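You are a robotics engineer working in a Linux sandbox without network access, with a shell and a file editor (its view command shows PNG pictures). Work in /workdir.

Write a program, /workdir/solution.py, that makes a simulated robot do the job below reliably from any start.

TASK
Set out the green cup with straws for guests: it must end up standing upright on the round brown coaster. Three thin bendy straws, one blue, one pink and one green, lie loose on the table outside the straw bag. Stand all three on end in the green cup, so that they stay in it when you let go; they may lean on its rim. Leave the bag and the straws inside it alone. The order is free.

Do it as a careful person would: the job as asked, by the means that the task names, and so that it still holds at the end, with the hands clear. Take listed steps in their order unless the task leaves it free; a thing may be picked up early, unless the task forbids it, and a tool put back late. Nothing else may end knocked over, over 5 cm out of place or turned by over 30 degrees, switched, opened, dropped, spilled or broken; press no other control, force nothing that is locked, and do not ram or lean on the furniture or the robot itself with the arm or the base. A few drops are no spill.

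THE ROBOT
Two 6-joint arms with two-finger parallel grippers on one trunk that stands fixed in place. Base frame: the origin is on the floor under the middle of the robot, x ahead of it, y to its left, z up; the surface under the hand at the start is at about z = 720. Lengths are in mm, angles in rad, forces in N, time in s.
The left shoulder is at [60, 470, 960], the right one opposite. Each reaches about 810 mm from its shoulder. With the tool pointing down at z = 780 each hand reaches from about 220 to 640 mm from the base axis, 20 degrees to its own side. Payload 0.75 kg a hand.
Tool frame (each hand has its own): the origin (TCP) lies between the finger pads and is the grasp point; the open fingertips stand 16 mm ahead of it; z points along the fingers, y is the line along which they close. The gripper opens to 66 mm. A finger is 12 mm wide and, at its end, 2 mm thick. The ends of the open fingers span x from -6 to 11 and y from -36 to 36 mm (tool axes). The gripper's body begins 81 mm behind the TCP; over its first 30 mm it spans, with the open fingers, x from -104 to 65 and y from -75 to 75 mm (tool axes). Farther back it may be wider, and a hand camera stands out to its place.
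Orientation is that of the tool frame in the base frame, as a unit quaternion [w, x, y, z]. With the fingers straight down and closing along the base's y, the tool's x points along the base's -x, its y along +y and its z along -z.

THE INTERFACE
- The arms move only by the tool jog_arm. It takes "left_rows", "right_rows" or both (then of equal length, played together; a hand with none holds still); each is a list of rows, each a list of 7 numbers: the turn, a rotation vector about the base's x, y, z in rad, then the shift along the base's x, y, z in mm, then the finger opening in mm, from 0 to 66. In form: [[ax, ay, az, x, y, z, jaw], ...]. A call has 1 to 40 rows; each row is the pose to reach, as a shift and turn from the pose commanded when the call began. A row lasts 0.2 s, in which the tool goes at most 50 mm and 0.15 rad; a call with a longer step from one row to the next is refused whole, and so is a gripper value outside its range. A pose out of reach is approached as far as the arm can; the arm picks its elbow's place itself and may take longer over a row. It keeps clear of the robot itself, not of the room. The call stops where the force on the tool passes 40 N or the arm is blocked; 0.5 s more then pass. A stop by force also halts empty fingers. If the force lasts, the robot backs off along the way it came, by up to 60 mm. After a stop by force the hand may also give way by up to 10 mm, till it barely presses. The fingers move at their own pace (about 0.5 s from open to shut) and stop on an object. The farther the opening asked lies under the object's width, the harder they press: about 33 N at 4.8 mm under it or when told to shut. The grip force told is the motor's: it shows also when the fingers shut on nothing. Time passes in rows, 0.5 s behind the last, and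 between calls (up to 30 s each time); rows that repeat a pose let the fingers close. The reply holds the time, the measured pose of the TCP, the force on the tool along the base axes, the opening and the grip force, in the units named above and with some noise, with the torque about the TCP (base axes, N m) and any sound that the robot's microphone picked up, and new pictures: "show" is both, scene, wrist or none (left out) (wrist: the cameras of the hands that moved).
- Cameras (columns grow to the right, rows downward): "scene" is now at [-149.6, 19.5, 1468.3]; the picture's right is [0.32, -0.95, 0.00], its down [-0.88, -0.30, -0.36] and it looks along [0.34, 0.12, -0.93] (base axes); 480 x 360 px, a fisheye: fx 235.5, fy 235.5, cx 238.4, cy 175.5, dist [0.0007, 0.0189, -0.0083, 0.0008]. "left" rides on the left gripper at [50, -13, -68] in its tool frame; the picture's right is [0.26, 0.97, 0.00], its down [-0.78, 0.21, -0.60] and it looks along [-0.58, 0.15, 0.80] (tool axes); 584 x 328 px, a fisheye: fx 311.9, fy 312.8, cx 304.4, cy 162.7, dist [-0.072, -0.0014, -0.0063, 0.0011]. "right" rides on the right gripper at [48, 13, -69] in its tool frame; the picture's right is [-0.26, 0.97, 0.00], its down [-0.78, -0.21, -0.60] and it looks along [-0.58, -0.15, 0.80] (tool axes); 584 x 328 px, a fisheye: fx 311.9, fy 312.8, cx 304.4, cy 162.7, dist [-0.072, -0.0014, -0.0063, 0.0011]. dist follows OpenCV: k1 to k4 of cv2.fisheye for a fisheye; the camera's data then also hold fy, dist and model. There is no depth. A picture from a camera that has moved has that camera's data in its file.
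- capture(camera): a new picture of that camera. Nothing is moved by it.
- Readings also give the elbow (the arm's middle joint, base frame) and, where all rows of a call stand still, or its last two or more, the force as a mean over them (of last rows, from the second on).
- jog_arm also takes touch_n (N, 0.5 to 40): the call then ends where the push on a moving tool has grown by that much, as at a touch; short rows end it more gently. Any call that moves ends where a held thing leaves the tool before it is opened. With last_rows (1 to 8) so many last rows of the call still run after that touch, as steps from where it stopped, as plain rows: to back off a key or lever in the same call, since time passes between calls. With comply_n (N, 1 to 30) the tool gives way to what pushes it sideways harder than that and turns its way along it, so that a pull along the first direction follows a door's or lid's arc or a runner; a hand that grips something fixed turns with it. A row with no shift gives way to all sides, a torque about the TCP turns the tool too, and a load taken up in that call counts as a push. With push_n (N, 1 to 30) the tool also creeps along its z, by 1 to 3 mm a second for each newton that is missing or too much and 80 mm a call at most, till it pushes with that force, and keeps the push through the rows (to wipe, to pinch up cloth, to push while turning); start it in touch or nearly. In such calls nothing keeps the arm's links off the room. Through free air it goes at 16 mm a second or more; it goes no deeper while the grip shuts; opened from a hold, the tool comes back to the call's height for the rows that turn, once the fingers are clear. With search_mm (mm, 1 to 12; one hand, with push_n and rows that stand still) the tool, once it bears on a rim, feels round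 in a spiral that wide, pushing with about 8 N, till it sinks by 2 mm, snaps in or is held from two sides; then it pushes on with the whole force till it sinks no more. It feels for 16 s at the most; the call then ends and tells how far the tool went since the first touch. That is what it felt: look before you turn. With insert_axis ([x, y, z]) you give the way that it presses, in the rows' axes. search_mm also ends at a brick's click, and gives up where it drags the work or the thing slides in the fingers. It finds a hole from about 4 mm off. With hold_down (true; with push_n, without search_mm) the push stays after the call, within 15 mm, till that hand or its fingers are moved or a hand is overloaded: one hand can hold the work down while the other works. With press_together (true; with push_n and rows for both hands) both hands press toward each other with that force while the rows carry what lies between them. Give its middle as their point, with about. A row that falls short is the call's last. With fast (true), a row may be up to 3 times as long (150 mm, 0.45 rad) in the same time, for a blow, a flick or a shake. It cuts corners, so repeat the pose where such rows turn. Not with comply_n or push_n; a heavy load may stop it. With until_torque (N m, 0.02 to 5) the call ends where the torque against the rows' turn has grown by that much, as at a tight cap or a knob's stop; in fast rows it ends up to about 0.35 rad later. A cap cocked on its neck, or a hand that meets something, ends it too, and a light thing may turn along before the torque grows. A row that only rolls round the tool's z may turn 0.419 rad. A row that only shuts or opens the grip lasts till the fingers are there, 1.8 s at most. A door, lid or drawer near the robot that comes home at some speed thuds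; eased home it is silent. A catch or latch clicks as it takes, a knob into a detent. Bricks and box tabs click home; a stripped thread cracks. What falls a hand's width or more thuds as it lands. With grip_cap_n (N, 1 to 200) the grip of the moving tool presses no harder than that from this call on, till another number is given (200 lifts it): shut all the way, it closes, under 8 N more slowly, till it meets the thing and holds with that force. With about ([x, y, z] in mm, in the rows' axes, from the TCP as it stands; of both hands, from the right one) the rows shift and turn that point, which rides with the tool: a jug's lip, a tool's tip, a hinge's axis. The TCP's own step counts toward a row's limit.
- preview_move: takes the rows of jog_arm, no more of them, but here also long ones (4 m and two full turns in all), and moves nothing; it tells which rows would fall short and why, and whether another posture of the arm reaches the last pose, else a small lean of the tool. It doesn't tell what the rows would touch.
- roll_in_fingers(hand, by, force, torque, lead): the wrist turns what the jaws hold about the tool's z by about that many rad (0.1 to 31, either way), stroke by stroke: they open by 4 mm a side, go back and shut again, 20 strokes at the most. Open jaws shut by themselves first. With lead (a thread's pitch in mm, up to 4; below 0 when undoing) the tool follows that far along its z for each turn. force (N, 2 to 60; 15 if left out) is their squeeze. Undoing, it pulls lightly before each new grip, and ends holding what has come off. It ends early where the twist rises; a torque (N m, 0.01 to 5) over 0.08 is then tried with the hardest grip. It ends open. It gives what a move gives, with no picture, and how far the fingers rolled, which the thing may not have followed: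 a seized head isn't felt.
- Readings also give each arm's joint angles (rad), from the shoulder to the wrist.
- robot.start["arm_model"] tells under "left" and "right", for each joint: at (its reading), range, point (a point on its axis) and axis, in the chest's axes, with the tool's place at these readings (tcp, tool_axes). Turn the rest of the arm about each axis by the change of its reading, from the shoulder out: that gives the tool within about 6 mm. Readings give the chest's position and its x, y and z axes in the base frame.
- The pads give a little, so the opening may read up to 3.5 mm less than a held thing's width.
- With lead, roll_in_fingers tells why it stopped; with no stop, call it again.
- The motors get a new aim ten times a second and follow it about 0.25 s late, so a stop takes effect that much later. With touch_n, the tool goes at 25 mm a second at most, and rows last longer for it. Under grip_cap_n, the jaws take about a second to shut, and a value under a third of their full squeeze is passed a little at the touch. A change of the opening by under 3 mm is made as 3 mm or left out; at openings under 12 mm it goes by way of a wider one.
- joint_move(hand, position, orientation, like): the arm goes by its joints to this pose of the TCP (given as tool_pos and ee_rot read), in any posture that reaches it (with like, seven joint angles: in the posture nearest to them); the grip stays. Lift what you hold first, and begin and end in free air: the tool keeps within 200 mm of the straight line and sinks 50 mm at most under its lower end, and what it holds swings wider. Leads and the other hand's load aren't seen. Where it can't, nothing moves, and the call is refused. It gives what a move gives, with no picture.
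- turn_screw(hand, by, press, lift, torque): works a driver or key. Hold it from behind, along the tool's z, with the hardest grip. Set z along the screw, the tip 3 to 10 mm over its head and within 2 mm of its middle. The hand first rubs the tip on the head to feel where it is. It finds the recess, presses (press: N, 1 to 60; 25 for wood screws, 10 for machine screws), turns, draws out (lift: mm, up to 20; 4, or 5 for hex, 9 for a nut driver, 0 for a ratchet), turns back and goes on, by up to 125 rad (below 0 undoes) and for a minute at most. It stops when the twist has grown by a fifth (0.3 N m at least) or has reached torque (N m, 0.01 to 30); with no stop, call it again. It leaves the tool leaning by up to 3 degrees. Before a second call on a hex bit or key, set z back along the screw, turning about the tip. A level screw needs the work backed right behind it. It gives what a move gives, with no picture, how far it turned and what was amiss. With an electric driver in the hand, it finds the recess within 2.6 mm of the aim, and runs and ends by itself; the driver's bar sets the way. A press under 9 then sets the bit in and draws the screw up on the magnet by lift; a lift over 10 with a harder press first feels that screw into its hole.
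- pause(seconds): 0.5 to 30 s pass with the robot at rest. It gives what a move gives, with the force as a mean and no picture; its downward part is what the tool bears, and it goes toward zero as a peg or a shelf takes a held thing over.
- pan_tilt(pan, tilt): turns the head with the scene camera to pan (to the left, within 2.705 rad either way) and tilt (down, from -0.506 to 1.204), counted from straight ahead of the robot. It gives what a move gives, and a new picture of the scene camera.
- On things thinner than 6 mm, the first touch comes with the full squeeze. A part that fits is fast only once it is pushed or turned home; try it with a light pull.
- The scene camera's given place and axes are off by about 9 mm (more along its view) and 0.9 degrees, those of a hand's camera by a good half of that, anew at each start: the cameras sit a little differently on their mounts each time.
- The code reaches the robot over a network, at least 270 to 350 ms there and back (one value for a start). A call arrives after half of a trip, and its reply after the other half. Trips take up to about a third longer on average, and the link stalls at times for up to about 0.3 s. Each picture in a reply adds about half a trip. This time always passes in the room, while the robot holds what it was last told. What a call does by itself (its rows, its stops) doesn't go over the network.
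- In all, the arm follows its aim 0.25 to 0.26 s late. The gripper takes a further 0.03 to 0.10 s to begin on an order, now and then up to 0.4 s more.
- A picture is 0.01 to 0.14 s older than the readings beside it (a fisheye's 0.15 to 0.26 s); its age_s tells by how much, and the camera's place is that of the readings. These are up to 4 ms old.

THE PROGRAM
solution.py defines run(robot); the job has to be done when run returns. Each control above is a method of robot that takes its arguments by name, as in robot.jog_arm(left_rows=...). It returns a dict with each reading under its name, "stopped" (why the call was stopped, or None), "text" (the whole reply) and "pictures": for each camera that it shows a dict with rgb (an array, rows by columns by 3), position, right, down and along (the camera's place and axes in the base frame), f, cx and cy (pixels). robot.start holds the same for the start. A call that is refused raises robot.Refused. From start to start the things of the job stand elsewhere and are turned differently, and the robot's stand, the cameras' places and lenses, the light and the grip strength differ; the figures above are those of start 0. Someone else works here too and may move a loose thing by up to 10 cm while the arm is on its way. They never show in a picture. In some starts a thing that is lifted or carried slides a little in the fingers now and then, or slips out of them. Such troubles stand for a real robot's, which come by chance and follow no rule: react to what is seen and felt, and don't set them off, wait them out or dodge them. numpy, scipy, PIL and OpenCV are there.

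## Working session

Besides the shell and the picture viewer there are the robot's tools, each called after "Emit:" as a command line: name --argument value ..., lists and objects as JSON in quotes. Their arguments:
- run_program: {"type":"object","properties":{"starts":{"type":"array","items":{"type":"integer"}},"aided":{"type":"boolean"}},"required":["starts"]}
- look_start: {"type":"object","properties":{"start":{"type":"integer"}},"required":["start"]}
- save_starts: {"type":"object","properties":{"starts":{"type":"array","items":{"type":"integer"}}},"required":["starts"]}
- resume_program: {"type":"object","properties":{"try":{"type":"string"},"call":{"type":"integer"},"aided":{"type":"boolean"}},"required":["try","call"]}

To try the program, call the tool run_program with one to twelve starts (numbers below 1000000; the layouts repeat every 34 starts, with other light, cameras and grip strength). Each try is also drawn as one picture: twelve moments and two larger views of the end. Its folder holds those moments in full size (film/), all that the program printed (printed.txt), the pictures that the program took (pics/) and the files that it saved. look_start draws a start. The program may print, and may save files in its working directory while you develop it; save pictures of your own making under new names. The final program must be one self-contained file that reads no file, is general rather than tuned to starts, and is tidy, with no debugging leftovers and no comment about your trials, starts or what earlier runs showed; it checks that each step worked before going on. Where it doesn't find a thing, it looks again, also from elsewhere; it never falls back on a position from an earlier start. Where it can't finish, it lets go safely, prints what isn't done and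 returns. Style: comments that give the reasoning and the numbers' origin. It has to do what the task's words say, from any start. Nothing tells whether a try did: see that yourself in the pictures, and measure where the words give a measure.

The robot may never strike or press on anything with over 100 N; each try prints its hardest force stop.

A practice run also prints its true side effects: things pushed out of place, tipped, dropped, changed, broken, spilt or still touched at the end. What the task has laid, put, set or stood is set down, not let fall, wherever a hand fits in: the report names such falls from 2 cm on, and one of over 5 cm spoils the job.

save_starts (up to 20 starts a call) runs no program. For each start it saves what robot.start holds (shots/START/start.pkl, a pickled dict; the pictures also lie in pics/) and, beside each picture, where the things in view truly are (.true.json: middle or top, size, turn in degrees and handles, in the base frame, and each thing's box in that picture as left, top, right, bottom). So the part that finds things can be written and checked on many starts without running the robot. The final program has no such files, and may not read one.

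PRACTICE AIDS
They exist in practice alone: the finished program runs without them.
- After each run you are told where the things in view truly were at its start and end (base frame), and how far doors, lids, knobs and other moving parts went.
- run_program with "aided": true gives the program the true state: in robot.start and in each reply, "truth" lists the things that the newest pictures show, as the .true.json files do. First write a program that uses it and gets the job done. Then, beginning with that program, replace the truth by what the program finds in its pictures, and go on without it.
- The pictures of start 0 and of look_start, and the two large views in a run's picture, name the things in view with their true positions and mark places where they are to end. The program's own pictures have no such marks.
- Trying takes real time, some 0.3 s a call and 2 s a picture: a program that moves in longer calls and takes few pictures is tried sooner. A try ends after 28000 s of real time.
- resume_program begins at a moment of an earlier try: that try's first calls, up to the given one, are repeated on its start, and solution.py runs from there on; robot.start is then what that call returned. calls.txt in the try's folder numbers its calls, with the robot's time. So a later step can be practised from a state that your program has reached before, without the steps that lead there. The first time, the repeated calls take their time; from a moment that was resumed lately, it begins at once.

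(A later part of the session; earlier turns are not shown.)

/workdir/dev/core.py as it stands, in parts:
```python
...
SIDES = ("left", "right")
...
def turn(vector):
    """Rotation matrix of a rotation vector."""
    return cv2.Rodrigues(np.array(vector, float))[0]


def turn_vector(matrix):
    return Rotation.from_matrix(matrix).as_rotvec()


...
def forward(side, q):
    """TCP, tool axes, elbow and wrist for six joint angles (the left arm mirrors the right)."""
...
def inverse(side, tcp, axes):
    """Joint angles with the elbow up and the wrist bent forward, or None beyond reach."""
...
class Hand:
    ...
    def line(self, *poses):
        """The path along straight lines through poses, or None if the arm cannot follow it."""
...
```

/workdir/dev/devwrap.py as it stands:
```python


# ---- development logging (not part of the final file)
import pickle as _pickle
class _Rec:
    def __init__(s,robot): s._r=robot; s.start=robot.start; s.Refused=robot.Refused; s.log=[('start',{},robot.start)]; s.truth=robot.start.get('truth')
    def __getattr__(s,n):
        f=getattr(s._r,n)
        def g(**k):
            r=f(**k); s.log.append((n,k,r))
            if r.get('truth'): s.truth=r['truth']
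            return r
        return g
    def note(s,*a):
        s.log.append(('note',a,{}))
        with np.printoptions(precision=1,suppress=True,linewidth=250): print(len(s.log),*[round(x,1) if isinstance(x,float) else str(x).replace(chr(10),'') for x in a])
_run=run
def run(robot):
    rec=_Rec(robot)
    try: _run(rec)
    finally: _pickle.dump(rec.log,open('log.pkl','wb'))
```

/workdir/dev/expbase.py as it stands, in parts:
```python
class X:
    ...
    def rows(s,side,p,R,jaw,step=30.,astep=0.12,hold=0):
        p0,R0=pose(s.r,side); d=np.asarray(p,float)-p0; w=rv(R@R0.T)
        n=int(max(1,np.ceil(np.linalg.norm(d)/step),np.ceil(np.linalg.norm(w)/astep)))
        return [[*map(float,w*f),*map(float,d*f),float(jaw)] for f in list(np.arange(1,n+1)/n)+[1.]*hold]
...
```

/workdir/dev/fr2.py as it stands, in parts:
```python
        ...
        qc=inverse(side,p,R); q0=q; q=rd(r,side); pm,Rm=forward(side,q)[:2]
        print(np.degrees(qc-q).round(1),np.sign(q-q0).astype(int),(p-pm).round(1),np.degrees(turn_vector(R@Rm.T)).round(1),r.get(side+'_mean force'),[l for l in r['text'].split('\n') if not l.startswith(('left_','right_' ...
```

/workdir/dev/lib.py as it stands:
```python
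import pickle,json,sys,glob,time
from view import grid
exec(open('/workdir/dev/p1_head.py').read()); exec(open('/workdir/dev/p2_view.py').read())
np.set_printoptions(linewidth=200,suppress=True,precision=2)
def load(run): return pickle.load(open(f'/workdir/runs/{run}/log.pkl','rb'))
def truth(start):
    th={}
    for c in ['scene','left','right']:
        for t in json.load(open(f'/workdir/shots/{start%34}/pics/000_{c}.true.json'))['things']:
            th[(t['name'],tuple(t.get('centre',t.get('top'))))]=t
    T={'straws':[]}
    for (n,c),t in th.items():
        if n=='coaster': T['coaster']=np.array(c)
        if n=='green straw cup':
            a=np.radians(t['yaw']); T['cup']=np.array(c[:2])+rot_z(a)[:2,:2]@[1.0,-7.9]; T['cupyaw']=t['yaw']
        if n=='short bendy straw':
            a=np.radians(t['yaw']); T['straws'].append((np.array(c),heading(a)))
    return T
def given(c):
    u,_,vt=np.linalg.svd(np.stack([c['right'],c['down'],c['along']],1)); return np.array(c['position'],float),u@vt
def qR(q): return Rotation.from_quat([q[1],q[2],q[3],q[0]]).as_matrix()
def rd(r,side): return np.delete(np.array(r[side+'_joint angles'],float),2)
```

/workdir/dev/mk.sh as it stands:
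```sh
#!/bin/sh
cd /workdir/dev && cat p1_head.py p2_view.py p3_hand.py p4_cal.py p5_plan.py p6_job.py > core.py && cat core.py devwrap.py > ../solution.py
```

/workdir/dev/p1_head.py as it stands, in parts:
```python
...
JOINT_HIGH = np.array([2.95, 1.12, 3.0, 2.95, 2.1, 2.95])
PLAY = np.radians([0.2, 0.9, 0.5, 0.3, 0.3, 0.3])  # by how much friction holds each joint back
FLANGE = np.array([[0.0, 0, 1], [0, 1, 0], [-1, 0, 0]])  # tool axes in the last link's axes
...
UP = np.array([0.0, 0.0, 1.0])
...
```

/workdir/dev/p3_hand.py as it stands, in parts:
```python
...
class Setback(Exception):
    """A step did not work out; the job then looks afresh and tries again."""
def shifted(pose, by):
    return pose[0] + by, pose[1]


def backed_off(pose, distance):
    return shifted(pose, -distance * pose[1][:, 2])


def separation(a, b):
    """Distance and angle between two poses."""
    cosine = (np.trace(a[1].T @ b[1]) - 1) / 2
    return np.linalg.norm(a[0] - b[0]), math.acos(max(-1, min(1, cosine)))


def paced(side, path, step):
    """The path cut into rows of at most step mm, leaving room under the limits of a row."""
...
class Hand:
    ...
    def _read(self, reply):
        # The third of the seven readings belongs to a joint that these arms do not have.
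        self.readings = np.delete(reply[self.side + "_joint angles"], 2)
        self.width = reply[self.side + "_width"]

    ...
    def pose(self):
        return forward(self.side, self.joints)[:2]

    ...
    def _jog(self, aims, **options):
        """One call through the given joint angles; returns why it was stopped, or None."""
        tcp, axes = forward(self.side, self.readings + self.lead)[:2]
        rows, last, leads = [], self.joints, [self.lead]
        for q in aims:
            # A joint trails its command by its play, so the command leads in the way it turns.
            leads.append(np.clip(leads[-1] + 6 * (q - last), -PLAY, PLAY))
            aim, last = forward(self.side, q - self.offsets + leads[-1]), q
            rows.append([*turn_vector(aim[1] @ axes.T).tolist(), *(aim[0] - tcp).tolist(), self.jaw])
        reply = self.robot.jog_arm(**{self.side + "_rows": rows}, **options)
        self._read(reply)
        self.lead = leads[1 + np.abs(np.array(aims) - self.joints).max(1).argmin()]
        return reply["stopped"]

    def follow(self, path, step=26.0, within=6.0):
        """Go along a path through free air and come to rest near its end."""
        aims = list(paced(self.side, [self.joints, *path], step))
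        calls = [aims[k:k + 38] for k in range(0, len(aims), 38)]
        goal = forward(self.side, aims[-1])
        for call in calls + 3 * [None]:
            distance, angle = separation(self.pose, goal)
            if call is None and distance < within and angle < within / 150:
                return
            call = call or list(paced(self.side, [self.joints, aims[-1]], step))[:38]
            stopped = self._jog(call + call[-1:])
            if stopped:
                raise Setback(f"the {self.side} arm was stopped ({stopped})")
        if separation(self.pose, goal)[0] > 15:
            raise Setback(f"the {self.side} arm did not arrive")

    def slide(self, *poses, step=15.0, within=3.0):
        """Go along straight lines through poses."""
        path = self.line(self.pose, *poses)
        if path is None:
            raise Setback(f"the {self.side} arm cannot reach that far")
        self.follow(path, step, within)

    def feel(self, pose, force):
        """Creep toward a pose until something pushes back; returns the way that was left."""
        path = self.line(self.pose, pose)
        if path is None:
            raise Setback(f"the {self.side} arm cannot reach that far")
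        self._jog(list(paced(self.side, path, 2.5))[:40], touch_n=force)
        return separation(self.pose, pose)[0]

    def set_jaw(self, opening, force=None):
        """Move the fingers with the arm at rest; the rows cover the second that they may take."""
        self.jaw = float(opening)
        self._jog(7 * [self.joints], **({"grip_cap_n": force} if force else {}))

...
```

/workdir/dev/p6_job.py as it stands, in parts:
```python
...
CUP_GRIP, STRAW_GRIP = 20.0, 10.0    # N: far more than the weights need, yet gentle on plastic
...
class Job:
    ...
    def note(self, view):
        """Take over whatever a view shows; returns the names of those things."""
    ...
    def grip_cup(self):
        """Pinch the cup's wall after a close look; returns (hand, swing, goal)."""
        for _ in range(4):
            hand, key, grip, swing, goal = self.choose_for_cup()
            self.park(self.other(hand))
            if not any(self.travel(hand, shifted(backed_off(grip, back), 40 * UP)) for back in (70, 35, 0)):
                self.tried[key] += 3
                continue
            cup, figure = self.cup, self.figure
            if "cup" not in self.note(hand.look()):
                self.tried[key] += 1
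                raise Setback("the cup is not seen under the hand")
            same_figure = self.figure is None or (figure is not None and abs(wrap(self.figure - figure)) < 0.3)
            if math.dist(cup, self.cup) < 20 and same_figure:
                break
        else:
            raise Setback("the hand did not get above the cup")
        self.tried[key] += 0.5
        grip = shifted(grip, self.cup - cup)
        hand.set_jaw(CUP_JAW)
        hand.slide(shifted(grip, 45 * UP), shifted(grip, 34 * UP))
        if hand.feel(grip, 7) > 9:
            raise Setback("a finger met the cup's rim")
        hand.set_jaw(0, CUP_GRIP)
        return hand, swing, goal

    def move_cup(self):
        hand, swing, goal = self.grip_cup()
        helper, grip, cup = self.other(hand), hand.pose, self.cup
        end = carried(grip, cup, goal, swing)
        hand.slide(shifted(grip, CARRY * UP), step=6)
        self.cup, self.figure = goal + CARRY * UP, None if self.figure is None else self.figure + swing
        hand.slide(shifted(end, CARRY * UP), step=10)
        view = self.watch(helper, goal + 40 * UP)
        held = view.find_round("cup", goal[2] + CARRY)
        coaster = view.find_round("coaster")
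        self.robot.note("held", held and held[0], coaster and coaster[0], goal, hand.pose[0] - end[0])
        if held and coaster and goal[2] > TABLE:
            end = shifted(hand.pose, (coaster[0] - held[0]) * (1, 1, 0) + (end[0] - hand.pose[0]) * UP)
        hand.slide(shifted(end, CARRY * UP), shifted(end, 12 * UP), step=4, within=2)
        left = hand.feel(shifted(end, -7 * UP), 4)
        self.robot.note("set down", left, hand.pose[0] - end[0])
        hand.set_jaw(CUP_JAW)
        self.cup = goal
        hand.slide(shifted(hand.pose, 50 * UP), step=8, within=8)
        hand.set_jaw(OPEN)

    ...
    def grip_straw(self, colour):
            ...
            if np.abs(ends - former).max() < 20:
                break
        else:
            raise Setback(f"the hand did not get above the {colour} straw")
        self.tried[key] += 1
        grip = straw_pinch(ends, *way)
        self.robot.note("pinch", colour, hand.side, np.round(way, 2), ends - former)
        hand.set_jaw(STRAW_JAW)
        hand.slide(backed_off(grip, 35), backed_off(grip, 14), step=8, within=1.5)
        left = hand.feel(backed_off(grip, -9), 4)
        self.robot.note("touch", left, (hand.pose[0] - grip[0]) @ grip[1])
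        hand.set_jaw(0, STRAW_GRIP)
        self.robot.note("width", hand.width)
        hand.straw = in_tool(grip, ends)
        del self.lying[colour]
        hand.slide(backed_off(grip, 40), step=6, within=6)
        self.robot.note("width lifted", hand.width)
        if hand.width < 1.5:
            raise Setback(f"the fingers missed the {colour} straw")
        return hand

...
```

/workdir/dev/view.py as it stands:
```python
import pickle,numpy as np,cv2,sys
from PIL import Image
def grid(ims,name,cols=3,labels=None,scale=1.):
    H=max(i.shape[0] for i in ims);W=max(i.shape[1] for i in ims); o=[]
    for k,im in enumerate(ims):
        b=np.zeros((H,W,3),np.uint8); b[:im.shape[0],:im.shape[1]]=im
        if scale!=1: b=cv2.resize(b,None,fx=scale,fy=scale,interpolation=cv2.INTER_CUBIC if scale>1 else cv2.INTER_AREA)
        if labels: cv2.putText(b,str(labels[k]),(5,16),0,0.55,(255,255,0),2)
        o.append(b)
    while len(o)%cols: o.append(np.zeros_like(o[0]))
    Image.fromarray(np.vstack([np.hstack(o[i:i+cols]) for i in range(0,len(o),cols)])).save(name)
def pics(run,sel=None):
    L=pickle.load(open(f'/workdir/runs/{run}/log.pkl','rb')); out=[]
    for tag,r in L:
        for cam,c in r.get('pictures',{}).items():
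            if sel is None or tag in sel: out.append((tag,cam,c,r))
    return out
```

View /workdir/runs/005_start6/film.png

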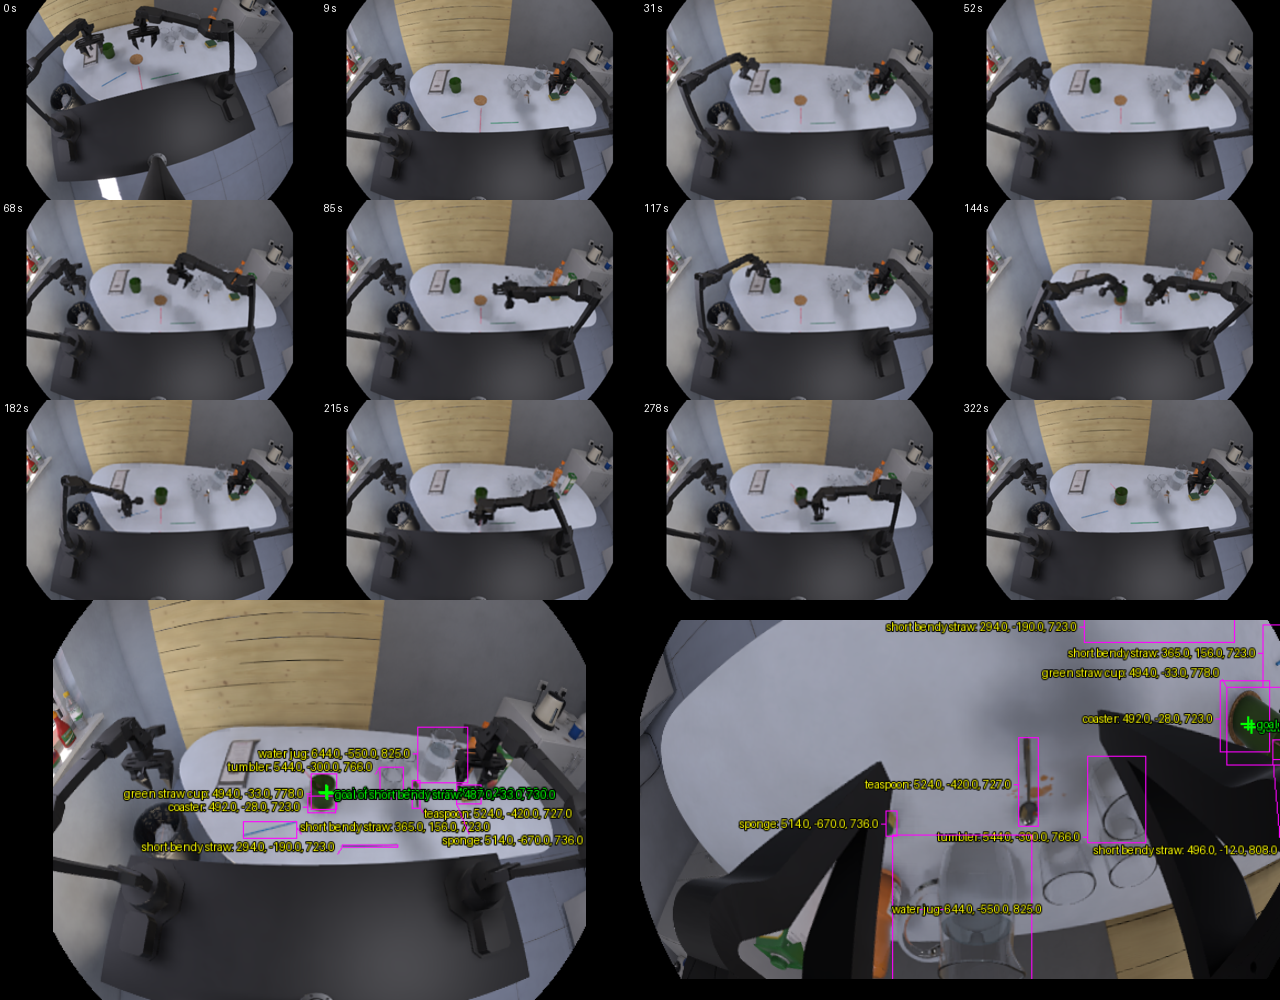

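```bash
cd /workdir/dev && cat >> lib.py <<'EOF'
def calls(run,a,b):
    L=load(run)
    for i,(n,k,r) in list(enumerate(L))[a:b]:
        if n=='note': print(i,'note',k[0]); continue
        if n!='jog_arm': print(i,n,k); continue
        s='left' if 'left_rows' in k else 'right'; rows=k[s+'_rows']
        print(i,s[0],len(rows),np.round(rows[-1][3:],1),{x:k[x] for x in k if 'rows' not in x},'->',r['t'],r[s+'_tool_pos'],'F',r[s+'_contact_force'],'w',r[s+'_width'],r[s+'_grasp_force'],r['stopped'] or '',*[l for l in r['text'].split('\n') if 'sound' in l or 'heard' in l])
def shots(run,idx,name='../m0.png',cols=3,scale=.8):
    L=load(run); ims=[];lab=[]
    for i in idx:
        for cam,c in L[i][2].get('pictures',{}).items(): ims.append(c['rgb']); lab.append(f'{i} {cam}')
    grid(ims,name,cols,lab,scale)
EOF
python -c "
exec(open('lib.py').read())
calls('005_start6',50,122); shots('005_start6',range(50,156),cols=4,scale=.7)"
```

```text
50 capture {'camera': 'left'}
51 l 7 [ 0.  0.  0. 30.] {} -> 117.4 [555.6, 189.6, 923.5] F [15.3, -6.2, -2.4] w 30.0 0.1 
52 l 7 [ -1.9 -27.1 -96.   30. ] {} -> 119.7 [554.5, 162.1, 851.0] F [3.0, -1.1, 5.5] w 30.0 0.0 
53 l 2 [ 9.4 -2.2  4.6 30. ] {} -> 121.0 [562.2, 161.4, 851.2] F [-17.6, 8.6, 1.2] w 30.0 0.0 
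54 l 14 [ -5.4   0.6 -38.9  30. ] {'touch_n': 7} -> 124.7 [558.7, 160.1, 816.7] F [0.6, -0.3, 5.1] w 30.0 0.0 
55 l 7 [0. 0. 0. 0.] {'grip_cap_n': 20.0} -> 127.9 [558.1, 160.4, 813.8] F [-9.4, 3.7, 4.9] w 4.9 20.5 
56 l 6 [ 7.  -2.8 47.1  0. ] {} -> 129.9 [558.2, 160.9, 832.8] F [-0.1, 0.5, -9.5] w 4.8 19.0 
57 l 2 [-3.7 -0.1  0.2  0. ] {} -> 131.2 [556.6, 159.3, 836.4] F [21.6, -9.4, -5.9] w 4.7 18.8 
58 l 24 [-109.  -199.1   -5.4    0. ] {} -> 136.8 [452.6, -38.6, 850.4] F [-13.9, 17.2, 2.2] w 4.7 18.9 
59 l 2 [-5.5 -3.5 -5.7  0. ] {} -> 138.1 [447.4, -42.5, 845.4] F [-12.5, 16.4, 0.9] w 4.7 18.9 
60 r 12 [  28.3  236.5 -117.4   66. ] {} -> 141.4 [328.6, -196.5, 922.0] F [1.3, -0.4, 6.4] w 66.0 0.0 
61 r 2 [ 2.5  8.   9.3 66. ] {} -> 142.7 [329.7, -190.2, 926.6] F [-8.6, -9.5, -2.3] w 66.0 0.1 
62 pause {'seconds': 0.5}
63 capture {'camera': 'right'}
64 note held
65 l 5 [  2.9   6.9 -18.4   0. ] {} -> 146.5 [449.0, -39.7, 831.7] F [1.9, -2.6, 5.1] w 4.7 18.8 
66 l 8 [ -4.9  -3.8 -18.6   0. ] {'touch_n': 4} -> 148.7 [447.3, -41.6, 823.0] F [-0.2, -0.6, -0.3] w 4.7 19.4 stopped in row 7 (left hand): the force on the tool changed by as much as was asked; the commanded pose now lies on the row's line, as far along as the tool got
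67 note set down
68 l 7 [ 0.  0.  0. 30.] {} -> 151.2 [447.1, -40.5, 822.7] F [-8.2, 8.2, -1.5] w 29.6 0.0 
69 l 8 [ 4.7 -4.4 75.5 30. ] {} -> 153.7 [451.3, -44.6, 877.3] F [2.9, -2.5, -7.4] w 29.6 0.1 
70 l 7 [ 0.  0.  0. 66.] {} -> 156.2 [451.9, -45.0, 882.5] F [-2.7, 2.1, -6.5] w 65.7 0.1 
71 r 12 [ -22.4 -246.2  113.7   66. ] {} -> 159.8 [307.6, -432.3, 1037.4] F [2.8, 1.8, -8.1] w 66.0 0.1 
72 r 2 [ -1.4   2.3 -20.7  66. ] {} -> 161.1 [305.3, -431.4, 1026.8] F [-1.2, 1.8, 6.2] w 66.0 0.0 
73 l 39 [-93.9 237.    2.2  66. ] {} -> 169.9 [360.9, 187.4, 901.9] F [11.9, -12.0, -3.3] w 65.7 0.0 
74 l 5 [ -8.9   6.  -90.5  66. ] {} -> 171.7 [350.5, 196.6, 828.7] F [0.7, -0.6, 7.0] w 65.7 0.2 
75 l 2 [ 6.  -7.3 -0.7 66. ] {} -> 172.9 [353.9, 191.3, 824.4] F [-9.5, 10.6, 1.4] w 65.7 0.0 
76 pause {'seconds': 0.5}
77 capture {'camera': 'left'}
78 note pinch
79 l 7 [ 0.  0.  0. 20.] {} -> 178.5 [353.7, 190.6, 824.0] F [-7.3, 6.3, 2.1] w 19.8 0.0 
80 l 11 [ -4.8   1.8 -79.4  20. ] {} -> 181.5 [351.0, 192.5, 745.6] F [-5.3, 5.5, 5.4] w 19.8 0.1 
81 l 2 [ 5.3 -8.4  4.2 20. ] {} -> 182.8 [355.3, 185.2, 748.4] F [-9.7, 8.3, 5.4] w 19.8 0.1 
82 l 2 [-6.8 10.   0.6 20. ] {} -> 184.1 [349.9, 193.2, 744.9] F [5.2, -2.5, -3.5] w 19.8 0.0 
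83 l 2 [ 10.3 -13.2  10.7  20. ] {} -> 185.3 [354.7, 186.7, 748.0] F [-2.0, 1.9, -5.0] w 19.8 0.2 
84 l 10 [ -7.2   9.1 -35.1  20. ] {'touch_n': 4} -> 187.0 [355.5, 185.8, 747.6] F [-5.3, 6.1, 0.7] w 19.8 0.1 stopped in row 2 (left hand): the force on the tool changed by as much as was asked; the commanded pose now lies on the row's line, as far along as the tool got
85 note touch
86 l 7 [0. 0. 0. 0.] {'grip_cap_n': 10.0} -> 190.0 [355.4, 184.1, 748.9] F [-6.0, 5.6, 1.4] w 0.0 0.0 
87 note width
88 l 6 [-2.   9.  34.1  0. ] {} -> 192.1 [352.4, 192.7, 773.3] F [8.6, -9.5, -10.3] w 0.0 0.0 
89 note width lifted
90 l 7 [ 0.  0.  0. 66.] {} -> 194.7 [352.4, 193.3, 773.8] F [7.0, -7.8, -8.3] w 65.8 0.0 
91 r 7 [ 0.  0.  0. 66.] {} -> 197.0 [304.9, -431.7, 1024.7] F [-2.2, 0.4, -0.6] w 66.0 0.0 
92 l 17 [-49.4 232.1 253.2  66. ] {} -> 201.5 [309.4, 417.6, 1036.7] F [9.6, -1.9, 0.7] w 65.8 0.1 
93 l 2 [-0.3  9.4 -6.4 66. ] {} -> 202.7 [307.9, 427.4, 1031.6] F [12.4, -3.2, 5.7] w 65.8 0.1 
94 r 20 [ -26.9  410.9 -201.    66. ] {} -> 207.7 [279.2, -27.7, 821.6] F [-5.8, -14.5, 2.7] w 66.0 0.0 
95 pause {'seconds': 0.5}
96 capture {'camera': 'right'}
97 note pinch
98 r 7 [ 0.  0.  0. 20.] {} -> 212.3 [278.6, -25.8, 821.6] F [-3.6, -8.1, 3.7] w 19.8 0.1 
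99 r 11 [  4.5   4.2 -75.3  20. ] {} -> 215.4 [280.0, -22.0, 747.2] F [-5.4, -11.8, 5.3] w 19.8 0.0 
100 r 2 [ 0.9  2.9 -0.4 20. ] {} -> 216.7 [282.0, -20.0, 745.6] F [-6.6, -14.1, 5.4] w 19.8 0.1 
101 r 9 [  0.4  -0.5 -22.3  20. ] {'touch_n': 4} -> 218.9 [281.2, -19.7, 734.0] F [-3.2, -7.4, 0.1] w 19.8 0.1 stopped in row 7 (right hand): the force on the tool changed by as much as was asked; the commanded pose now lies on the row's line, as far along as the tool got
102 note touch
103 r 7 [0. 0. 0. 0.] {'grip_cap_n': 10.0} -> 222.1 [281.2, -19.6, 734.2] F [-0.4, 1.3, -0.7] w 2.0 17.8 
104 note width
105 r 8 [-0.9 -2.3 49.3  0. ] {} -> 224.6 [281.0, -25.3, 769.2] F [3.8, 5.9, -8.6] w 2.0 17.4 
106 r 3 [ 2.9 14.   7.5  0. ] {} -> 226.0 [283.2, -15.0, 775.6] F [0.5, -0.1, -6.9] w 2.0 17.4 
107 note width lifted
108 r 32 [217.6  26.2 199.8   0. ] {} -> 233.4 [504.2, 24.7, 998.0] F [3.5, 1.6, 5.6] w 2.0 17.7 
109 r 2 [-7.  -4.4 21.2  0. ] {} -> 234.6 [498.0, 22.1, 992.5] F [16.9, 15.0, -3.3] w 2.0 17.9 
110 r 2 [ 3.8 -2.   6.7  0. ] {} -> 235.9 [500.3, 20.5, 998.8] F [13.2, 10.8, -4.7] w 2.0 17.4 
111 l 13 [  28.6 -282.8  -42.6   66. ] {} -> 239.4 [333.9, 148.4, 986.2] F [-6.9, 9.8, -1.4] w 65.8 0.0 
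112 l 2 [-2.8  5.6 14.8 66. ] {} -> 240.7 [333.0, 150.4, 992.3] F [11.4, -11.9, 2.6] w 65.8 0.0 
113 pause {'seconds': 0.5}
114 capture {'camera': 'left'}
115 note held straw
116 r 20 [ -12.5  -28.2 -155.3    0. ] {} -> 247.5 [486.4, -9.0, 871.7] F [2.8, 4.1, 4.6] w 2.0 17.5 
117 r 3 [ 7.9  3.6 -3.7  0. ] {} -> 249.0 [492.3, -8.9, 862.5] F [-13.6, -7.8, 5.1] w 2.0 17.0 
118 pause {'seconds': 0.5}
119 capture {'camera': 'left'}
120 r 7 [ 0.  0.  0. 26.] {} -> 253.4 [492.5, -8.9, 862.1] F [-10.4, -9.0, 5.0] w 25.9 0.1 
121 r 8 [-14.1 -44.2  33.5  26. ] {} -> 255.9 [480.4, -51.9, 878.3] F [13.0, 10.5, -7.2] w 25.9 0.2 
```

View /workdir/m0.png

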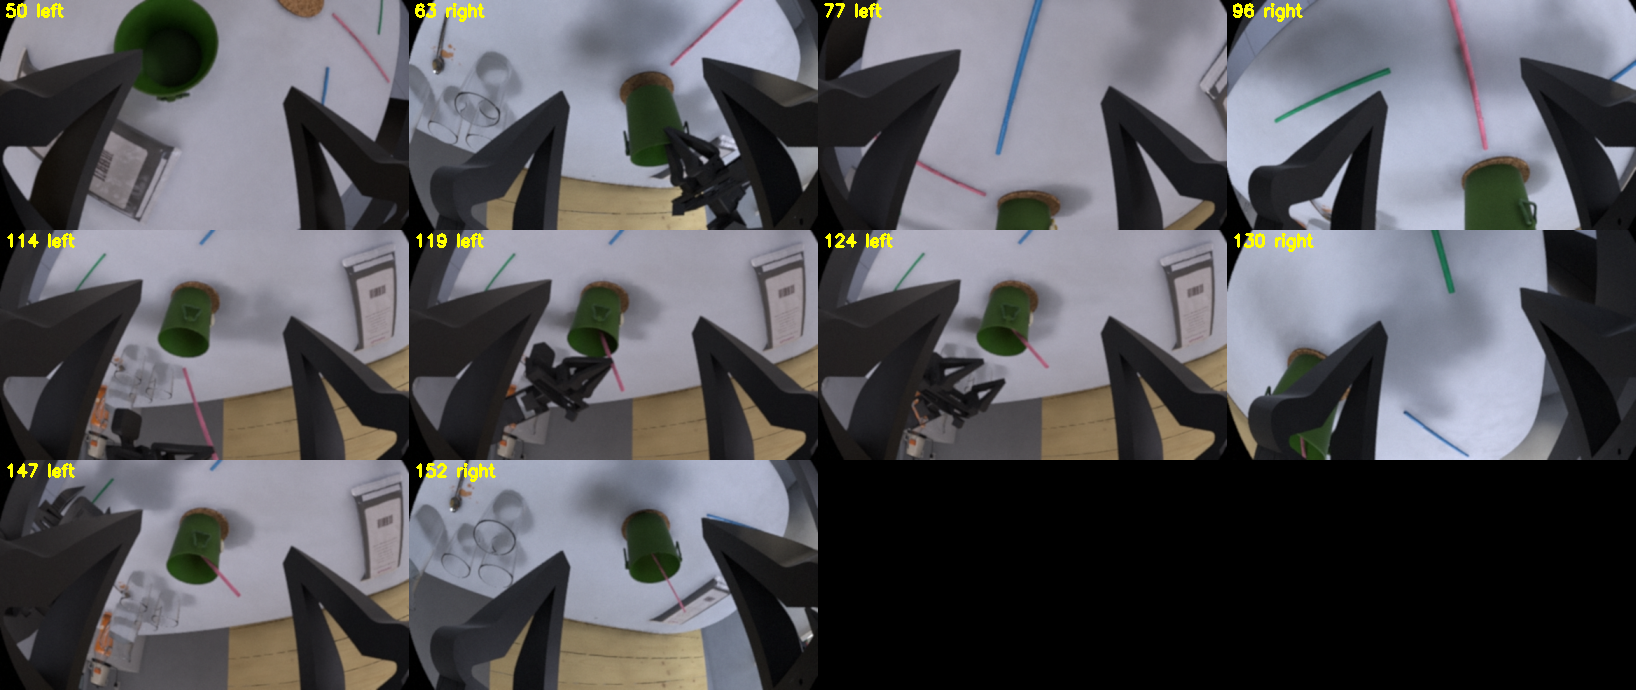

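```bash
cd /workdir/dev && cat > dr.py <<'EOF'
exec(open('/workdir/dev/lib.py').read())
def dead(run,side):
    L=load(run); q=rd(L[0][2],side); P=forward(side,q)[:2]; out=[]
    for i,(n,k,r) in enumerate(L):
        if n=='jog_arm' and side+'_rows' in k:
            rows=np.array(k[side+'_rows']); poses=[(P[0]+x[3:6],turn(x[:3])@P[1]) for x in rows]
            if r['stopped']: return out
            P=poses[-1]; out.append((i,len(rows),r,[inverse(side,*p) for p in poses]))
        elif n in('jog_arm','pause') and out: out.append((i,0,r,[inverse(side,*P)]))
    return out
if __name__=='__main__':
  for side in sys.argv[2:]:
    prev=None;pc=None; idle=0
    for i,n,r,c in dead(sys.argv[1],side):
        q=rd(r,side); idle=0 if n else idle+1
        if prev is not None and idle<3: print(i,n,r['t'],'dcmd',np.degrees(c[-1]-pc).round(1),'dq',np.degrees(q-prev).round(1),'lag',np.degrees(c[-1]-q).round(2))
        prev=q;pc=c[-1]
EOF
python dr.py 005_start6 left | tail -32; ls ../runs/005_start6; grep -v "^[0-9]" ../runs/005_start6/printed.txt
```

```text
5 11 12.6 dcmd [ 36.   28.8 -22.7  -0.9  -6.    1.3] dq [ 35.7  27.5 -21.5  -0.8  -6.1   0.8] lag [ 0.49  0.76 -0.12 -0.77 -0.81  0.33]
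6 0 14.0 dcmd [0. 0. 0. 0. 0. 0.] dq [ 0.   0.   0.   0.  -0.3  0. ] lag [ 0.49  0.76 -0.12 -0.77 -0.47  0.33]
8 13 18.1 dcmd [  7.8   5.7   1.6  -7.5   6.7 -41.6] dq [  7.5   6.    0.4  -6.9   7.3 -42.1] lag [ 0.77  0.49  1.08 -1.42 -1.09  0.82]
9 0 19.4 dcmd [0. 0. 0. 0. 0. 0.] dq [0. 0. 0. 0. 0. 0.] lag [ 0.77  0.49  1.08 -1.42 -1.09  0.82]
11 16 24.2 dcmd [ -9.1  17.9 -27.9   4.7  -6.8 -73.9] dq [ -8.3  19.6 -29.3   3.9  -4.5 -73.3] lag [-0.06 -1.15  2.48 -0.59 -3.41  0.23]
12 0 25.5 dcmd [0. 0. 0. 0. 0. 0.] dq [ 0.   0.  -0.1  0.   0.   0. ] lag [-0.06 -1.15  2.54 -0.59 -3.41  0.23]
14 11 29.1 dcmd [-26.1 -15.2  22.6  17.1 -25.6   4.8] dq [-26.1 -13.9  23.   16.8 -25.7   4.9] lag [-0.02 -2.46  2.14 -0.32 -3.31  0.08]
15 0 30.6 dcmd [0. 0. 0. 0. 0. 0.] dq [0.  0.  0.1 0.  0.  0. ] lag [-0.02 -2.46  2.02 -0.32 -3.31  0.08]
17 11 34.3 dcmd [ 45.2  10.1  -4.1 -46.7  15.6  61.5] dq [ 44.5   7.2  -2.6 -45.1  13.1  59.6] lag [ 0.71  0.43  0.51 -1.96 -0.72  2.02]
18 0 35.6 dcmd [0. 0. 0. 0. 0. 0.] dq [ 0.   0.   0.  -0.1  0.   0. ] lag [ 0.71  0.43  0.51 -1.84 -0.72  2.02]
20 20 41.1 dcmd [ -8.2 -15.5  30.7 -63.7 -39.9 -24.5] dq [ -6.9 -13.6  29.5 -58.2 -39.8 -29.5] lag [-0.57 -1.42  1.71 -7.35 -0.86  7.05]
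21 0 42.4 dcmd [0. 0. 0. 0. 0. 0.] dq [ 0.  -0.1  0.1  0.   0.   0. ] lag [-0.57 -1.36  1.6  -7.35 -0.86  7.05]
23 39 51.8 dcmd [-38.4 -25.8  -2.6  83.9  51.7  64.4] dq [-39.4 -26.6  -1.6  77.4  51.3  70.2] lag [ 0.5  -0.55  0.63 -0.89 -0.39  1.29]
24 6 53.8 dcmd [-6.4 -5.5  2.3 12.3  3.7  9.7] dq [-6.  -5.3  1.8 11.8  4.  10.5] lag [ 0.11 -0.82  1.12 -0.4  -0.72  0.4 ]
25 0 56.9 dcmd [0. 0. 0. 0. 0. 0.] dq [ 0.  -0.2  0.   0.1  0.1  0.1] lag [ 0.11 -0.59  1.12 -0.51 -0.83  0.35]
26 0 58.3 dcmd [0. 0. 0. 0. 0. 0.] dq [ 0.  -0.1  0.1  0.   0.   0. ] lag [ 0.11 -0.53  1.07 -0.51 -0.83  0.35]
46 25 110.6 dcmd [ 11.4  56.1 -44.   29.8 -27.4 103.9] dq [ 12.   55.8 -43.3  26.9 -27.2 106.4] lag [-0.43  0.24  0.2   2.34 -1.06 -2.29]
47 2 111.9 dcmd [-0.9 -3.2  2.5  2.3 -1.5 -3. ] dq [-0.6 -1.1  2.   2.4 -1.6 -2.8] lag [-0.71 -1.9   0.73  2.24 -0.98 -2.44]
48 2 113.1 dcmd [ 0.5 -0.4 -1.4 -0.8 -0.1  1.1] dq [ 0.2 -0.3 -1.2 -1.1 -0.2  1.3] lag [-0.35 -1.94  0.54  2.51 -0.85 -2.62]
49 0 114.4 dcmd [0. 0. 0. 0. 0. 0.] dq [ 0.1 -0.1  0.   0.  -0.1  0. ] lag [-0.47 -1.89  0.54  2.51 -0.79 -2.62]
51 7 117.4 dcmd [0. 0. 0. 0. 0. 0.] dq [ 0.  -0.1  0.   0.2 -0.2 -0.1] lag [-0.47 -1.77  0.54  2.34 -0.56 -2.5 ]
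52 7 119.7 dcmd [ 2.6 10.9 -0.6  3.3 -6.4 -2.9] dq [ 2.5  8.2  0.   3.3 -6.6 -2.8] lag [-0.36  0.89 -0.02  2.27 -0.37 -2.62]
53 2 121.0 dcmd [ 0.1  1.  -3.  -1.6  0.9  1.6] dq [ 0.   1.2 -2.4 -1.4  0.5  1. ] lag [-0.3   0.7  -0.57  2.05 -0.02 -2.02]
54 14 124.7 dcmd [ 0.1  2.9  2.7  3.2 -4.4 -4. ] dq [ 0.1  2.9  1.7  2.7 -3.5 -3.2] lag [-0.36  0.68  0.45  2.58 -0.95 -2.79]
55 7 127.9 dcmd [0. 0. 0. 0. 0. 0.] dq [ 0.1  0.2  0.3 -0.1 -0.5  0.2] lag [-0.47  0.51  0.17  2.7  -0.43 -2.96]
56 6 129.9 dcmd [ 0.  -4.  -1.9 -2.2  3.1  3. ] dq [ 0.  -1.5 -1.5 -2.2  3.1  2.9] lag [-0.47 -1.97 -0.25  2.7  -0.39 -2.92]
57 2 131.2 dcmd [-0.  -0.8  1.8  1.4 -1.1 -1.5] dq [ 0.  -0.8  1.3  1.5 -0.9 -1.4] lag [-0.47 -1.98  0.21  2.62 -0.54 -3.  ]
58 24 136.8 dcmd [ 24.5   7.5 -13.7 -15.   -3.8  33.6] dq [ 24.2   5.6 -13.8 -14.5  -3.   32.8] lag [-0.15 -0.06  0.3   2.08 -1.36 -2.2 ]
59 2 138.1 dcmd [ 0.2  0.6 -0.   1.8  0.  -0.8] dq [ 0.4  0.8 -0.6  0.8  0.5  0. ] lag [-0.34 -0.23  0.86  3.07 -1.83 -3.04]
60 0 141.4 dcmd [0. 0. 0. 0. 0. 0.] dq [ 0.   0.1 -0.1  0.   0.   0. ] lag [-0.34 -0.29  0.98  3.07 -1.83 -3.04]
61 0 142.7 dcmd [0. 0. 0. 0. 0. 0.] dq [0. 0. 0. 0. 0. 0.] lag [-0.34 -0.29  0.98  3.07 -1.83 -3.04]
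65 5 146.5 dcmd [-0.6  0.8  2.1  1.  -2.5 -1.1] dq [-0.5  0.5  1.7  1.2 -2.3 -1.4] lag [-0.52 -0.09  1.44  2.91 -2.03 -2.81]
calls.txt
film
film.png
log.pkl
pics
printed.txt
solution.py
the fingers missed the blue straw
the fingers missed the green straw
```

```bash
cd /workdir/dev && cat > dr2.py <<'EOF'
exec(open('/workdir/dev/lib.py').read())
def jac(side,q):
    p,R=forward(side,q)[:2]; J=[]
    for j in range(6):
        d=np.zeros(6); d[j]=1e-5; p1,R1=forward(side,q+d)[:2]; J.append(np.r_[(p1-p)/1000,turn_vector(R1@R.T)]/1e-5)
    return np.array(J)
def tq(r,side): return jac(side,rd(r,side))@np.r_[r.get(side+'_mean force',r[side+'_contact_force']),r[side+'_moment']]
X=[];Y=[];I=[]
for run in sys.argv[1:]:
    L=load(run); prev=L[0][2]
    for i,(n,k,r) in enumerate(L):
        if n not in('jog_arm','pause'): continue
        for side in SIDES:
            if n=='jog_arm' and side+'_rows' in k and not r['stopped'] and not prev['stopped']:
                x=np.array(k[side+'_rows'][-1]); q0=rd(prev,side); q1=rd(r,side)
                if np.abs(q1-q0).max()<.25:
                    p,R=forward(side,q0)[:2]; dc=inverse(side,p+x[3:6],turn(x[:3])@R)-q0
                    X.append(tq(r,side)-tq(prev,side)); Y.append(np.degrees(dc-(q1-q0))); I.append((i,side[0]))
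        prev=r
X=np.array(X);Y=np.array(Y)
import matplotlib; matplotlib.use('Agg'); import matplotlib.pyplot as plt
f,ax=plt.subplots(2,3,figsize=(12,7))
for j in range(6):
    a=ax.ravel()[j]; a.scatter(X[:,j],Y[:,j],c=[s=='l' for _,s in I],s=12,cmap='coolwarm'); k=X[:,j]@Y[:,j]/(X[:,j]@X[:,j]); a.set_title(f'j{j} {k:.2f} deg/Nm rms {np.std(Y[:,j]-k*X[:,j]):.2f} of {np.std(Y[:,j]):.2f}'); print(a.get_title())
plt.savefig('../m0.png',dpi=80)
EOF
python dr2.py 005_start6
```

```text
Traceback (most recent call last):
  File "/workdir/dev/dr2.py", line 21, in <module>
    import matplotlib; matplotlib.use('Agg'); import matplotlib.pyplot as plt
    ^^^^^^^^^^^^^^^^^
ModuleNotFoundError: No module named 'matplotlib'
```

```bash
cd /workdir/dev && python - <<'EOF'
s=open('dr2.py').read().split('import matplotlib')[0]
s+='''ims=[]
for j in range(6):
    k=X[:,j]@Y[:,j]/(X[:,j]@X[:,j]); t=f'j{j} {k:.2f} deg/Nm rms {np.std(Y[:,j]-k*X[:,j]):.2f} of {np.std(Y[:,j]):.2f} x{np.abs(X[:,j]).max():.1f} y{np.abs(Y[:,j]).max():.1f}'; print(t)
    im=np.full((300,400,3),60,np.uint8)
    for x,y,(i,s) in zip(X[:,j]/np.abs(X[:,j]).max(),Y[:,j]/np.abs(Y[:,j]).max(),I): cv2.circle(im,(int(200+190*x),int(150-130*y)),2,(255,100,100) if s=='l' else (100,200,255),-1)
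    cv2.line(im,(200,0),(200,300),(0,0,0)); cv2.line(im,(0,150),(400,150),(0,0,0)); ims.append(im)
grid(ims,'../m0.png',3)
'''
open('dr2.py','w').write(s)
EOF
python dr2.py 005_start6
```

```text
j0 -0.00 deg/Nm rms 0.17 of 0.17 x3.5 y0.5
j1 -0.28 deg/Nm rms 0.89 of 1.08 x7.1 y3.2
j2 -0.11 deg/Nm rms 0.38 of 0.59 x9.1 y1.6
j3 0.07 deg/Nm rms 0.33 of 0.33 x1.5 y1.1
j4 -0.01 deg/Nm rms 0.40 of 0.40 x6.5 y1.1
j5 0.37 deg/Nm rms 0.39 of 0.39 x0.2 y1.0
```

View /workdir/m0.png

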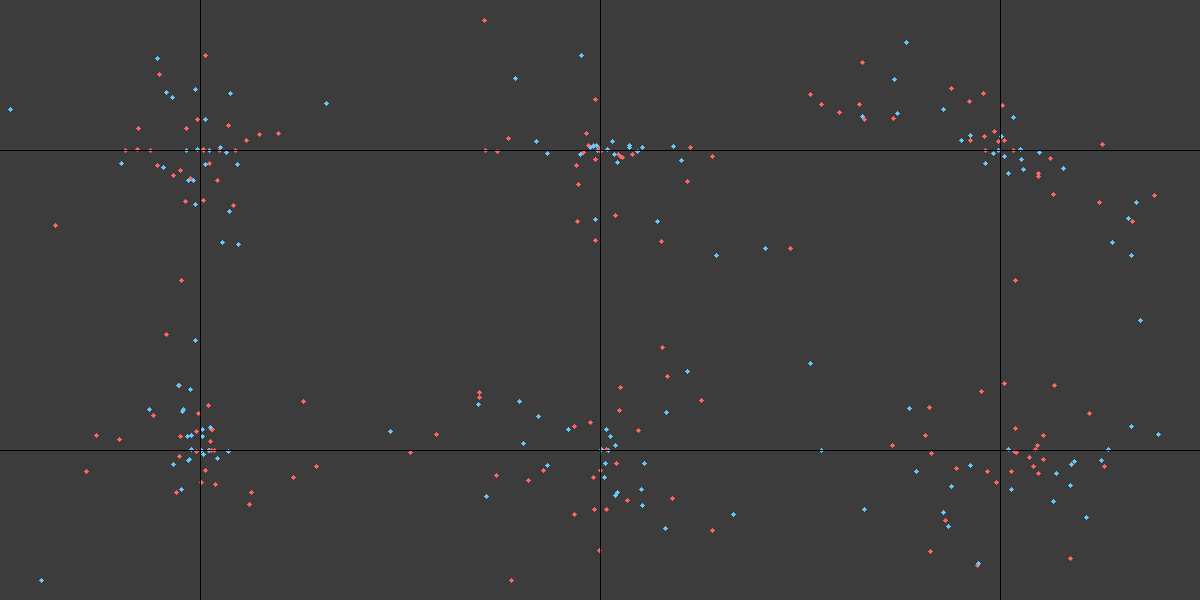

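```bash
cd /workdir/dev && python - <<'EOF'
s=open('p1_head.py').read()
s=s.replace("PLAY = np.radians([0.2, 0.9, 0.5, 0.3, 0.3, 0.3])","PLAY = np.radians([0.1, 0.9, 0.25, 0.15, 0.2, 0.15])")
open('p1_head.py','w').write(s)
s=open('p3_hand.py').read()
s=s.replace('''        rows, last, leads = [], self.joints, [self.lead]
        for q in aims:
            # A joint trails its command by its play, so the command leads in the way it turns.
            leads.append(np.clip(leads[-1] + 6 * (q - last), -PLAY, PLAY))
            aim, last = forward(self.side, q - self.offsets + leads[-1]), q
''','''        rows, last, lead = [], self.joints, self.lead
        for q in aims:
            # A joint trails its command by its play, so the command leads in the way it turns.
            lead, last = np.clip(lead + 6 * (q - last), -PLAY, PLAY), q
            aim = forward(self.side, q - self.offsets + lead)
''').replace('''        self.lead = leads[1 + np.abs(np.array(aims) - self.joints).max(1).argmin()]
''','''        # A stop sets the command back to where the tool is.
        self.lead = np.zeros(6) if reply["stopped"] else np.clip(last + lead - self.joints, -PLAY, PLAY)
''').replace('''            call = call or list(paced(self.side, [self.joints, aims[-1]], step))[:38]
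''','''            call = call or list(paced(self.side, [self.joints, aims[-1]], 3))[:38]
''').replace('''    def feel(self, pose, force):
        """Creep toward a pose until something pushes back; returns the way that was left."""
        path = self.line(self.pose, pose)
        if path is None:
            raise Setback(f"the {self.side} arm cannot reach that far")
        self._jog(list(paced(self.side, path, 2.5))[:40], touch_n=force)
        return separation(self.pose, pose)[0]
''','''    def feel(self, pose, step=3):
        """Creep toward a pose until something pushes back; returns the way that was left."""
        path = self.line(self.pose, pose)
        if path is None:
            raise Setback(f"the {self.side} arm cannot reach that far")
        aims = list(paced(self.side, path, step))[:39]
        self._jog(aims + aims[-1:])
        return separation(self.pose, pose)[0]
''')
open('p3_hand.py','w').write(s)
s=open('p6_job.py').read()
s=s.replace('''        if hand.feel(grip, 7) > 9:
            raise Setback("a finger met the cup's rim")
''','''        hand.feel(grip)
        self.robot.note("at rim", (hand.pose[0] - grip[0]) @ grip[1])
''').replace("hand.feel(shifted(end, -7 * UP), 4)","hand.feel(shifted(end, -6 * UP))")
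s=s.replace('''        hand.slide(backed_off(grip, 35), backed_off(grip, 14), step=8, within=1.5)
        left = hand.feel(backed_off(grip, -9), 4)
''','''        hand.feel(backed_off(grip, 35), 8)
        self.robot.note("35", (hand.pose[0] - grip[0]) @ grip[1])
        hand.feel(backed_off(grip, 12))
        self.robot.note("12", (hand.pose[0] - grip[0]) @ grip[1])
        left = hand.feel(backed_off(grip, -8))
''').replace("hand.set_jaw(0, STRAW_GRIP)","hand.set_jaw(4, 6)").replace("hand.width < 1.5","hand.width < 4.15").replace('self.robot.note("width", hand.width)','self.robot.note("width", hand.width, hand.force)').replace('self.robot.note("width lifted", hand.width)','self.robot.note("width lifted", hand.width, hand.force)').replace("hand.width < 4.15","hand.force < 1")
open('p6_job.py','w').write(s)
s=open('p3_hand.py').read()
s=s.replace('''self.width = reply[self.side + "_width"]''','''self.width, self.force = reply[self.side + "_width"], reply[self.side + "_grasp_force"]''')
open('p3_hand.py','w').write(s)
EOF
./mk.sh
```

```text
(no output)
```

Emit:
run_program --starts '[6,2]'

```text
start 6: the program ran to its end; ended at 329 s after 131 calls; force stops 0; side effects: none; picture: runs/006_start6/film.png
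truly, at the start (base frame, mm): green straw cup middle [609.0, 166.0, 772.0], turned -102.0 degrees; coaster middle [492.0, -28.0, 723.0], turned -47.0 degrees; short bendy straw middle [365.0, 156.0, 723.0], turned -72.0 degrees; short bendy straw middle [321.0, -25.0, 723.0], turned -4.0 degrees; short bendy straw middle [294.0, -190.0, 723.0], turned -90.0 degrees; near loop of the green cup middle [574.0, 206.0, 793.0], turned to 0.0 degrees (shut 0.0, open 160.0); tumbler middle [544.0, -300.0, 766.0], turned -90.0 degrees; tumbler middle [654.0, -290.0, 766.0], turned -90.0 degrees; straw bag middle [704.0, 332.0, 731.0]
truly, at the end (base frame, mm): green straw cup middle [496.0, -34.0, 778.0], turned -105.0 degrees; coaster middle [492.0, -28.0, 723.0], turned -47.0 degrees; short bendy straw middle [365.0, 156.0, 723.0], turned -72.0 degrees; green cup top [489.0, -33.0, 730.0], turned -105.0 degrees; short bendy straw middle [321.0, -25.0, 723.0], turned -3.0 degrees; short bendy straw middle [291.0, -190.0, 723.0], turned -90.0 degrees; teaspoon middle [524.0, -420.0, 727.0], turned -10.0 degrees; tumbler middle [544.0, -300.0, 766.0], turned -90.0 degrees; water jug middle [644.0, -550.0, 825.0], turned -110.0 degrees; sponge middle [514.0, -670.0, 736.0]
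truly, parts that move: near loop of the green cup turns from 0 (shut) to 160 (open) degrees: 0 at the start, 0 to 0.1 on the way, 0.1 at the end; far loop of the green cup turns from 0 (shut) to 160 (open) degrees: 0 at the start, 0 to 0.2 on the way, 0.2 at the end
61 at rim [0.1 1.  1.2]
71 held [492.8 -22.4 750. ] [492.4 -23.5 720. ] [488.7 -26.8 726. ] [ 0.7 -0.1 24.2]
75 set down 7.1 [-1.2 -0.9  0.9]
85 pinch blue left [50.  1.  0.  0.] [[-0.2 -4.3  0. ] [ 0.7 -4.1  0. ]]
88 35 [  1.6  -1.1 -35.9]
90 12 [ -1.7   0.3 -12.4]
92 touch 10.2 [-1.5  1.5 -2. ]
94 width 17.0 3.7
97 width lifted 4.0 0.0
the fingers missed the blue straw
108 pinch pink right [50.  1.  0.  0.] [[3.3 2.1 0. ] [3.4 4.6 0. ]]
111 35 [  0.7   0.  -42.3]
113 12 [-0.7 -0.6 -9.7]
115 touch 9.7 [-2.2  0.3 -1.5]
117 width 21.8 7.5
120 width lifted 3.2 0.0
the fingers missed the pink straw
127 pinch green right [25. -1.  0.  0.] [[-1.2  1.4  0. ] [-0.7  1.4  0. ]]
130 35 [  0.9   0.6 -37.8]
132 12 [  1.2   1.7 -11.5]
134 touch 9.6 [ 0.6 -1.4 -1.5]
136 width 14.2 4.2
139 width lifted 4.0 0.0
the fingers missed the green straw
147 end [487.4 -32.8 726. ] [490.3 -28.5 720. ]
152 end [485.9 -29.8 726. ] [489.7 -24.2 720. ]

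start 2: the program ran to its end; ended at 341 s after 136 calls; force stops 0; side effects: none; picture: runs/006_start2/film.png
truly, at the start (base frame, mm): green straw cup middle [678.0, 142.0, 772.0], turned 141.0 degrees; coaster middle [481.0, -5.0, 723.0], turned 63.0 degrees; short bendy straw middle [386.0, 235.0, 723.0], turned 69.0 degrees; green cup top [682.0, 149.0, 724.0], turned 141.0 degrees; short bendy straw middle [341.0, 38.0, 723.0], turned 50.0 degrees; short bendy straw middle [292.0, -140.0, 723.0], turned -90.0 degrees; tumbler middle [542.0, -250.0, 766.0], turned -90.0 degrees; straw bag middle [654.0, 382.0, 731.0]; tumbler middle [652.0, -240.0, 766.0], turned -90.0 degrees; teaspoon middle [522.0, -370.0, 727.0], turned -10.0 degrees
truly, at the end (base frame, mm): green straw cup middle [485.0, -12.0, 778.0], turned 150.0 degrees; coaster middle [481.0, -5.0, 723.0], turned 63.0 degrees; short bendy straw middle [386.0, 235.0, 723.0], turned 69.0 degrees; green cup top [488.0, -5.0, 730.0], turned 150.0 degrees; short bendy straw middle [341.0, 38.0, 723.0], turned 49.0 degrees; short bendy straw middle [289.0, -140.0, 723.0], turned -90.0 degrees; teaspoon middle [522.0, -370.0, 727.0], turned -10.0 degrees; sponge middle [512.0, -620.0, 736.0]; tumbler middle [542.0, -250.0, 766.0], turned -90.0 degrees; water jug middle [643.0, -500.0, 825.0], turned -110.0 degrees; lid middle [662.0, -660.0, 998.0], turned -90.0 degrees
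truly, parts that move: far loop of the green cup turns from 0 (shut) to 160 (open) degrees: 0 at the start, 0 to 2.4 on the way, 2.3 at the end
66 at rim [-2.1 -0.1  1. ]
78 held [493.5  -6.6 750. ] [493.2  -4.8 720. ] [492.8  -3.3 726. ] [-1.4  0.5 22.5]
81 set down 9.8 [ 2.1 -0.9  3.5]
93 pinch blue left [25.  1.  0.  0.] [[2.2 3.9 0. ] [2.3 3.9 0. ]]
96 35 [ -1.5   1.8 -34.4]
98 12 [ -1.4  -0.9 -12. ]
100 touch 8.8 [ 0.2 -2.5 -0.4]
102 width 21.5 4.5
105 width lifted 4.1 0.0
the fingers missed the blue straw
111 pinch pink left [50.  1.  0.  0.] [[0.7 0.5 0. ] [0.6 0.6 0. ]]
114 35 [  0.8   0.2 -36.6]
116 12 [  0.6   2.1 -10.5]
118 touch 7.8 [-0.1 -1.6  0.3]
120 width 21.8 6.2
123 width lifted 4.1 0.1
the fingers missed the pink straw
132 pinch green right [25. -1.  0.  0.] [[0.8 6.5 0. ] [1.2 6.5 0. ]]
135 35 [ -2.   -1.1 -37.9]
137 12 [ -1.5   0.1 -11.8]
139 touch 8.4 [ 0.1 -0.6 -0.4]
141 width 17.7 4.7
144 width lifted 3.8 0.0
the fingers missed the green straw
151 end [498.9  -5.7 726. ] [491.7  -6.2 720. ]
156 end [502.8  -0.9 726. ] [494.8  -2.9 720. ]
```

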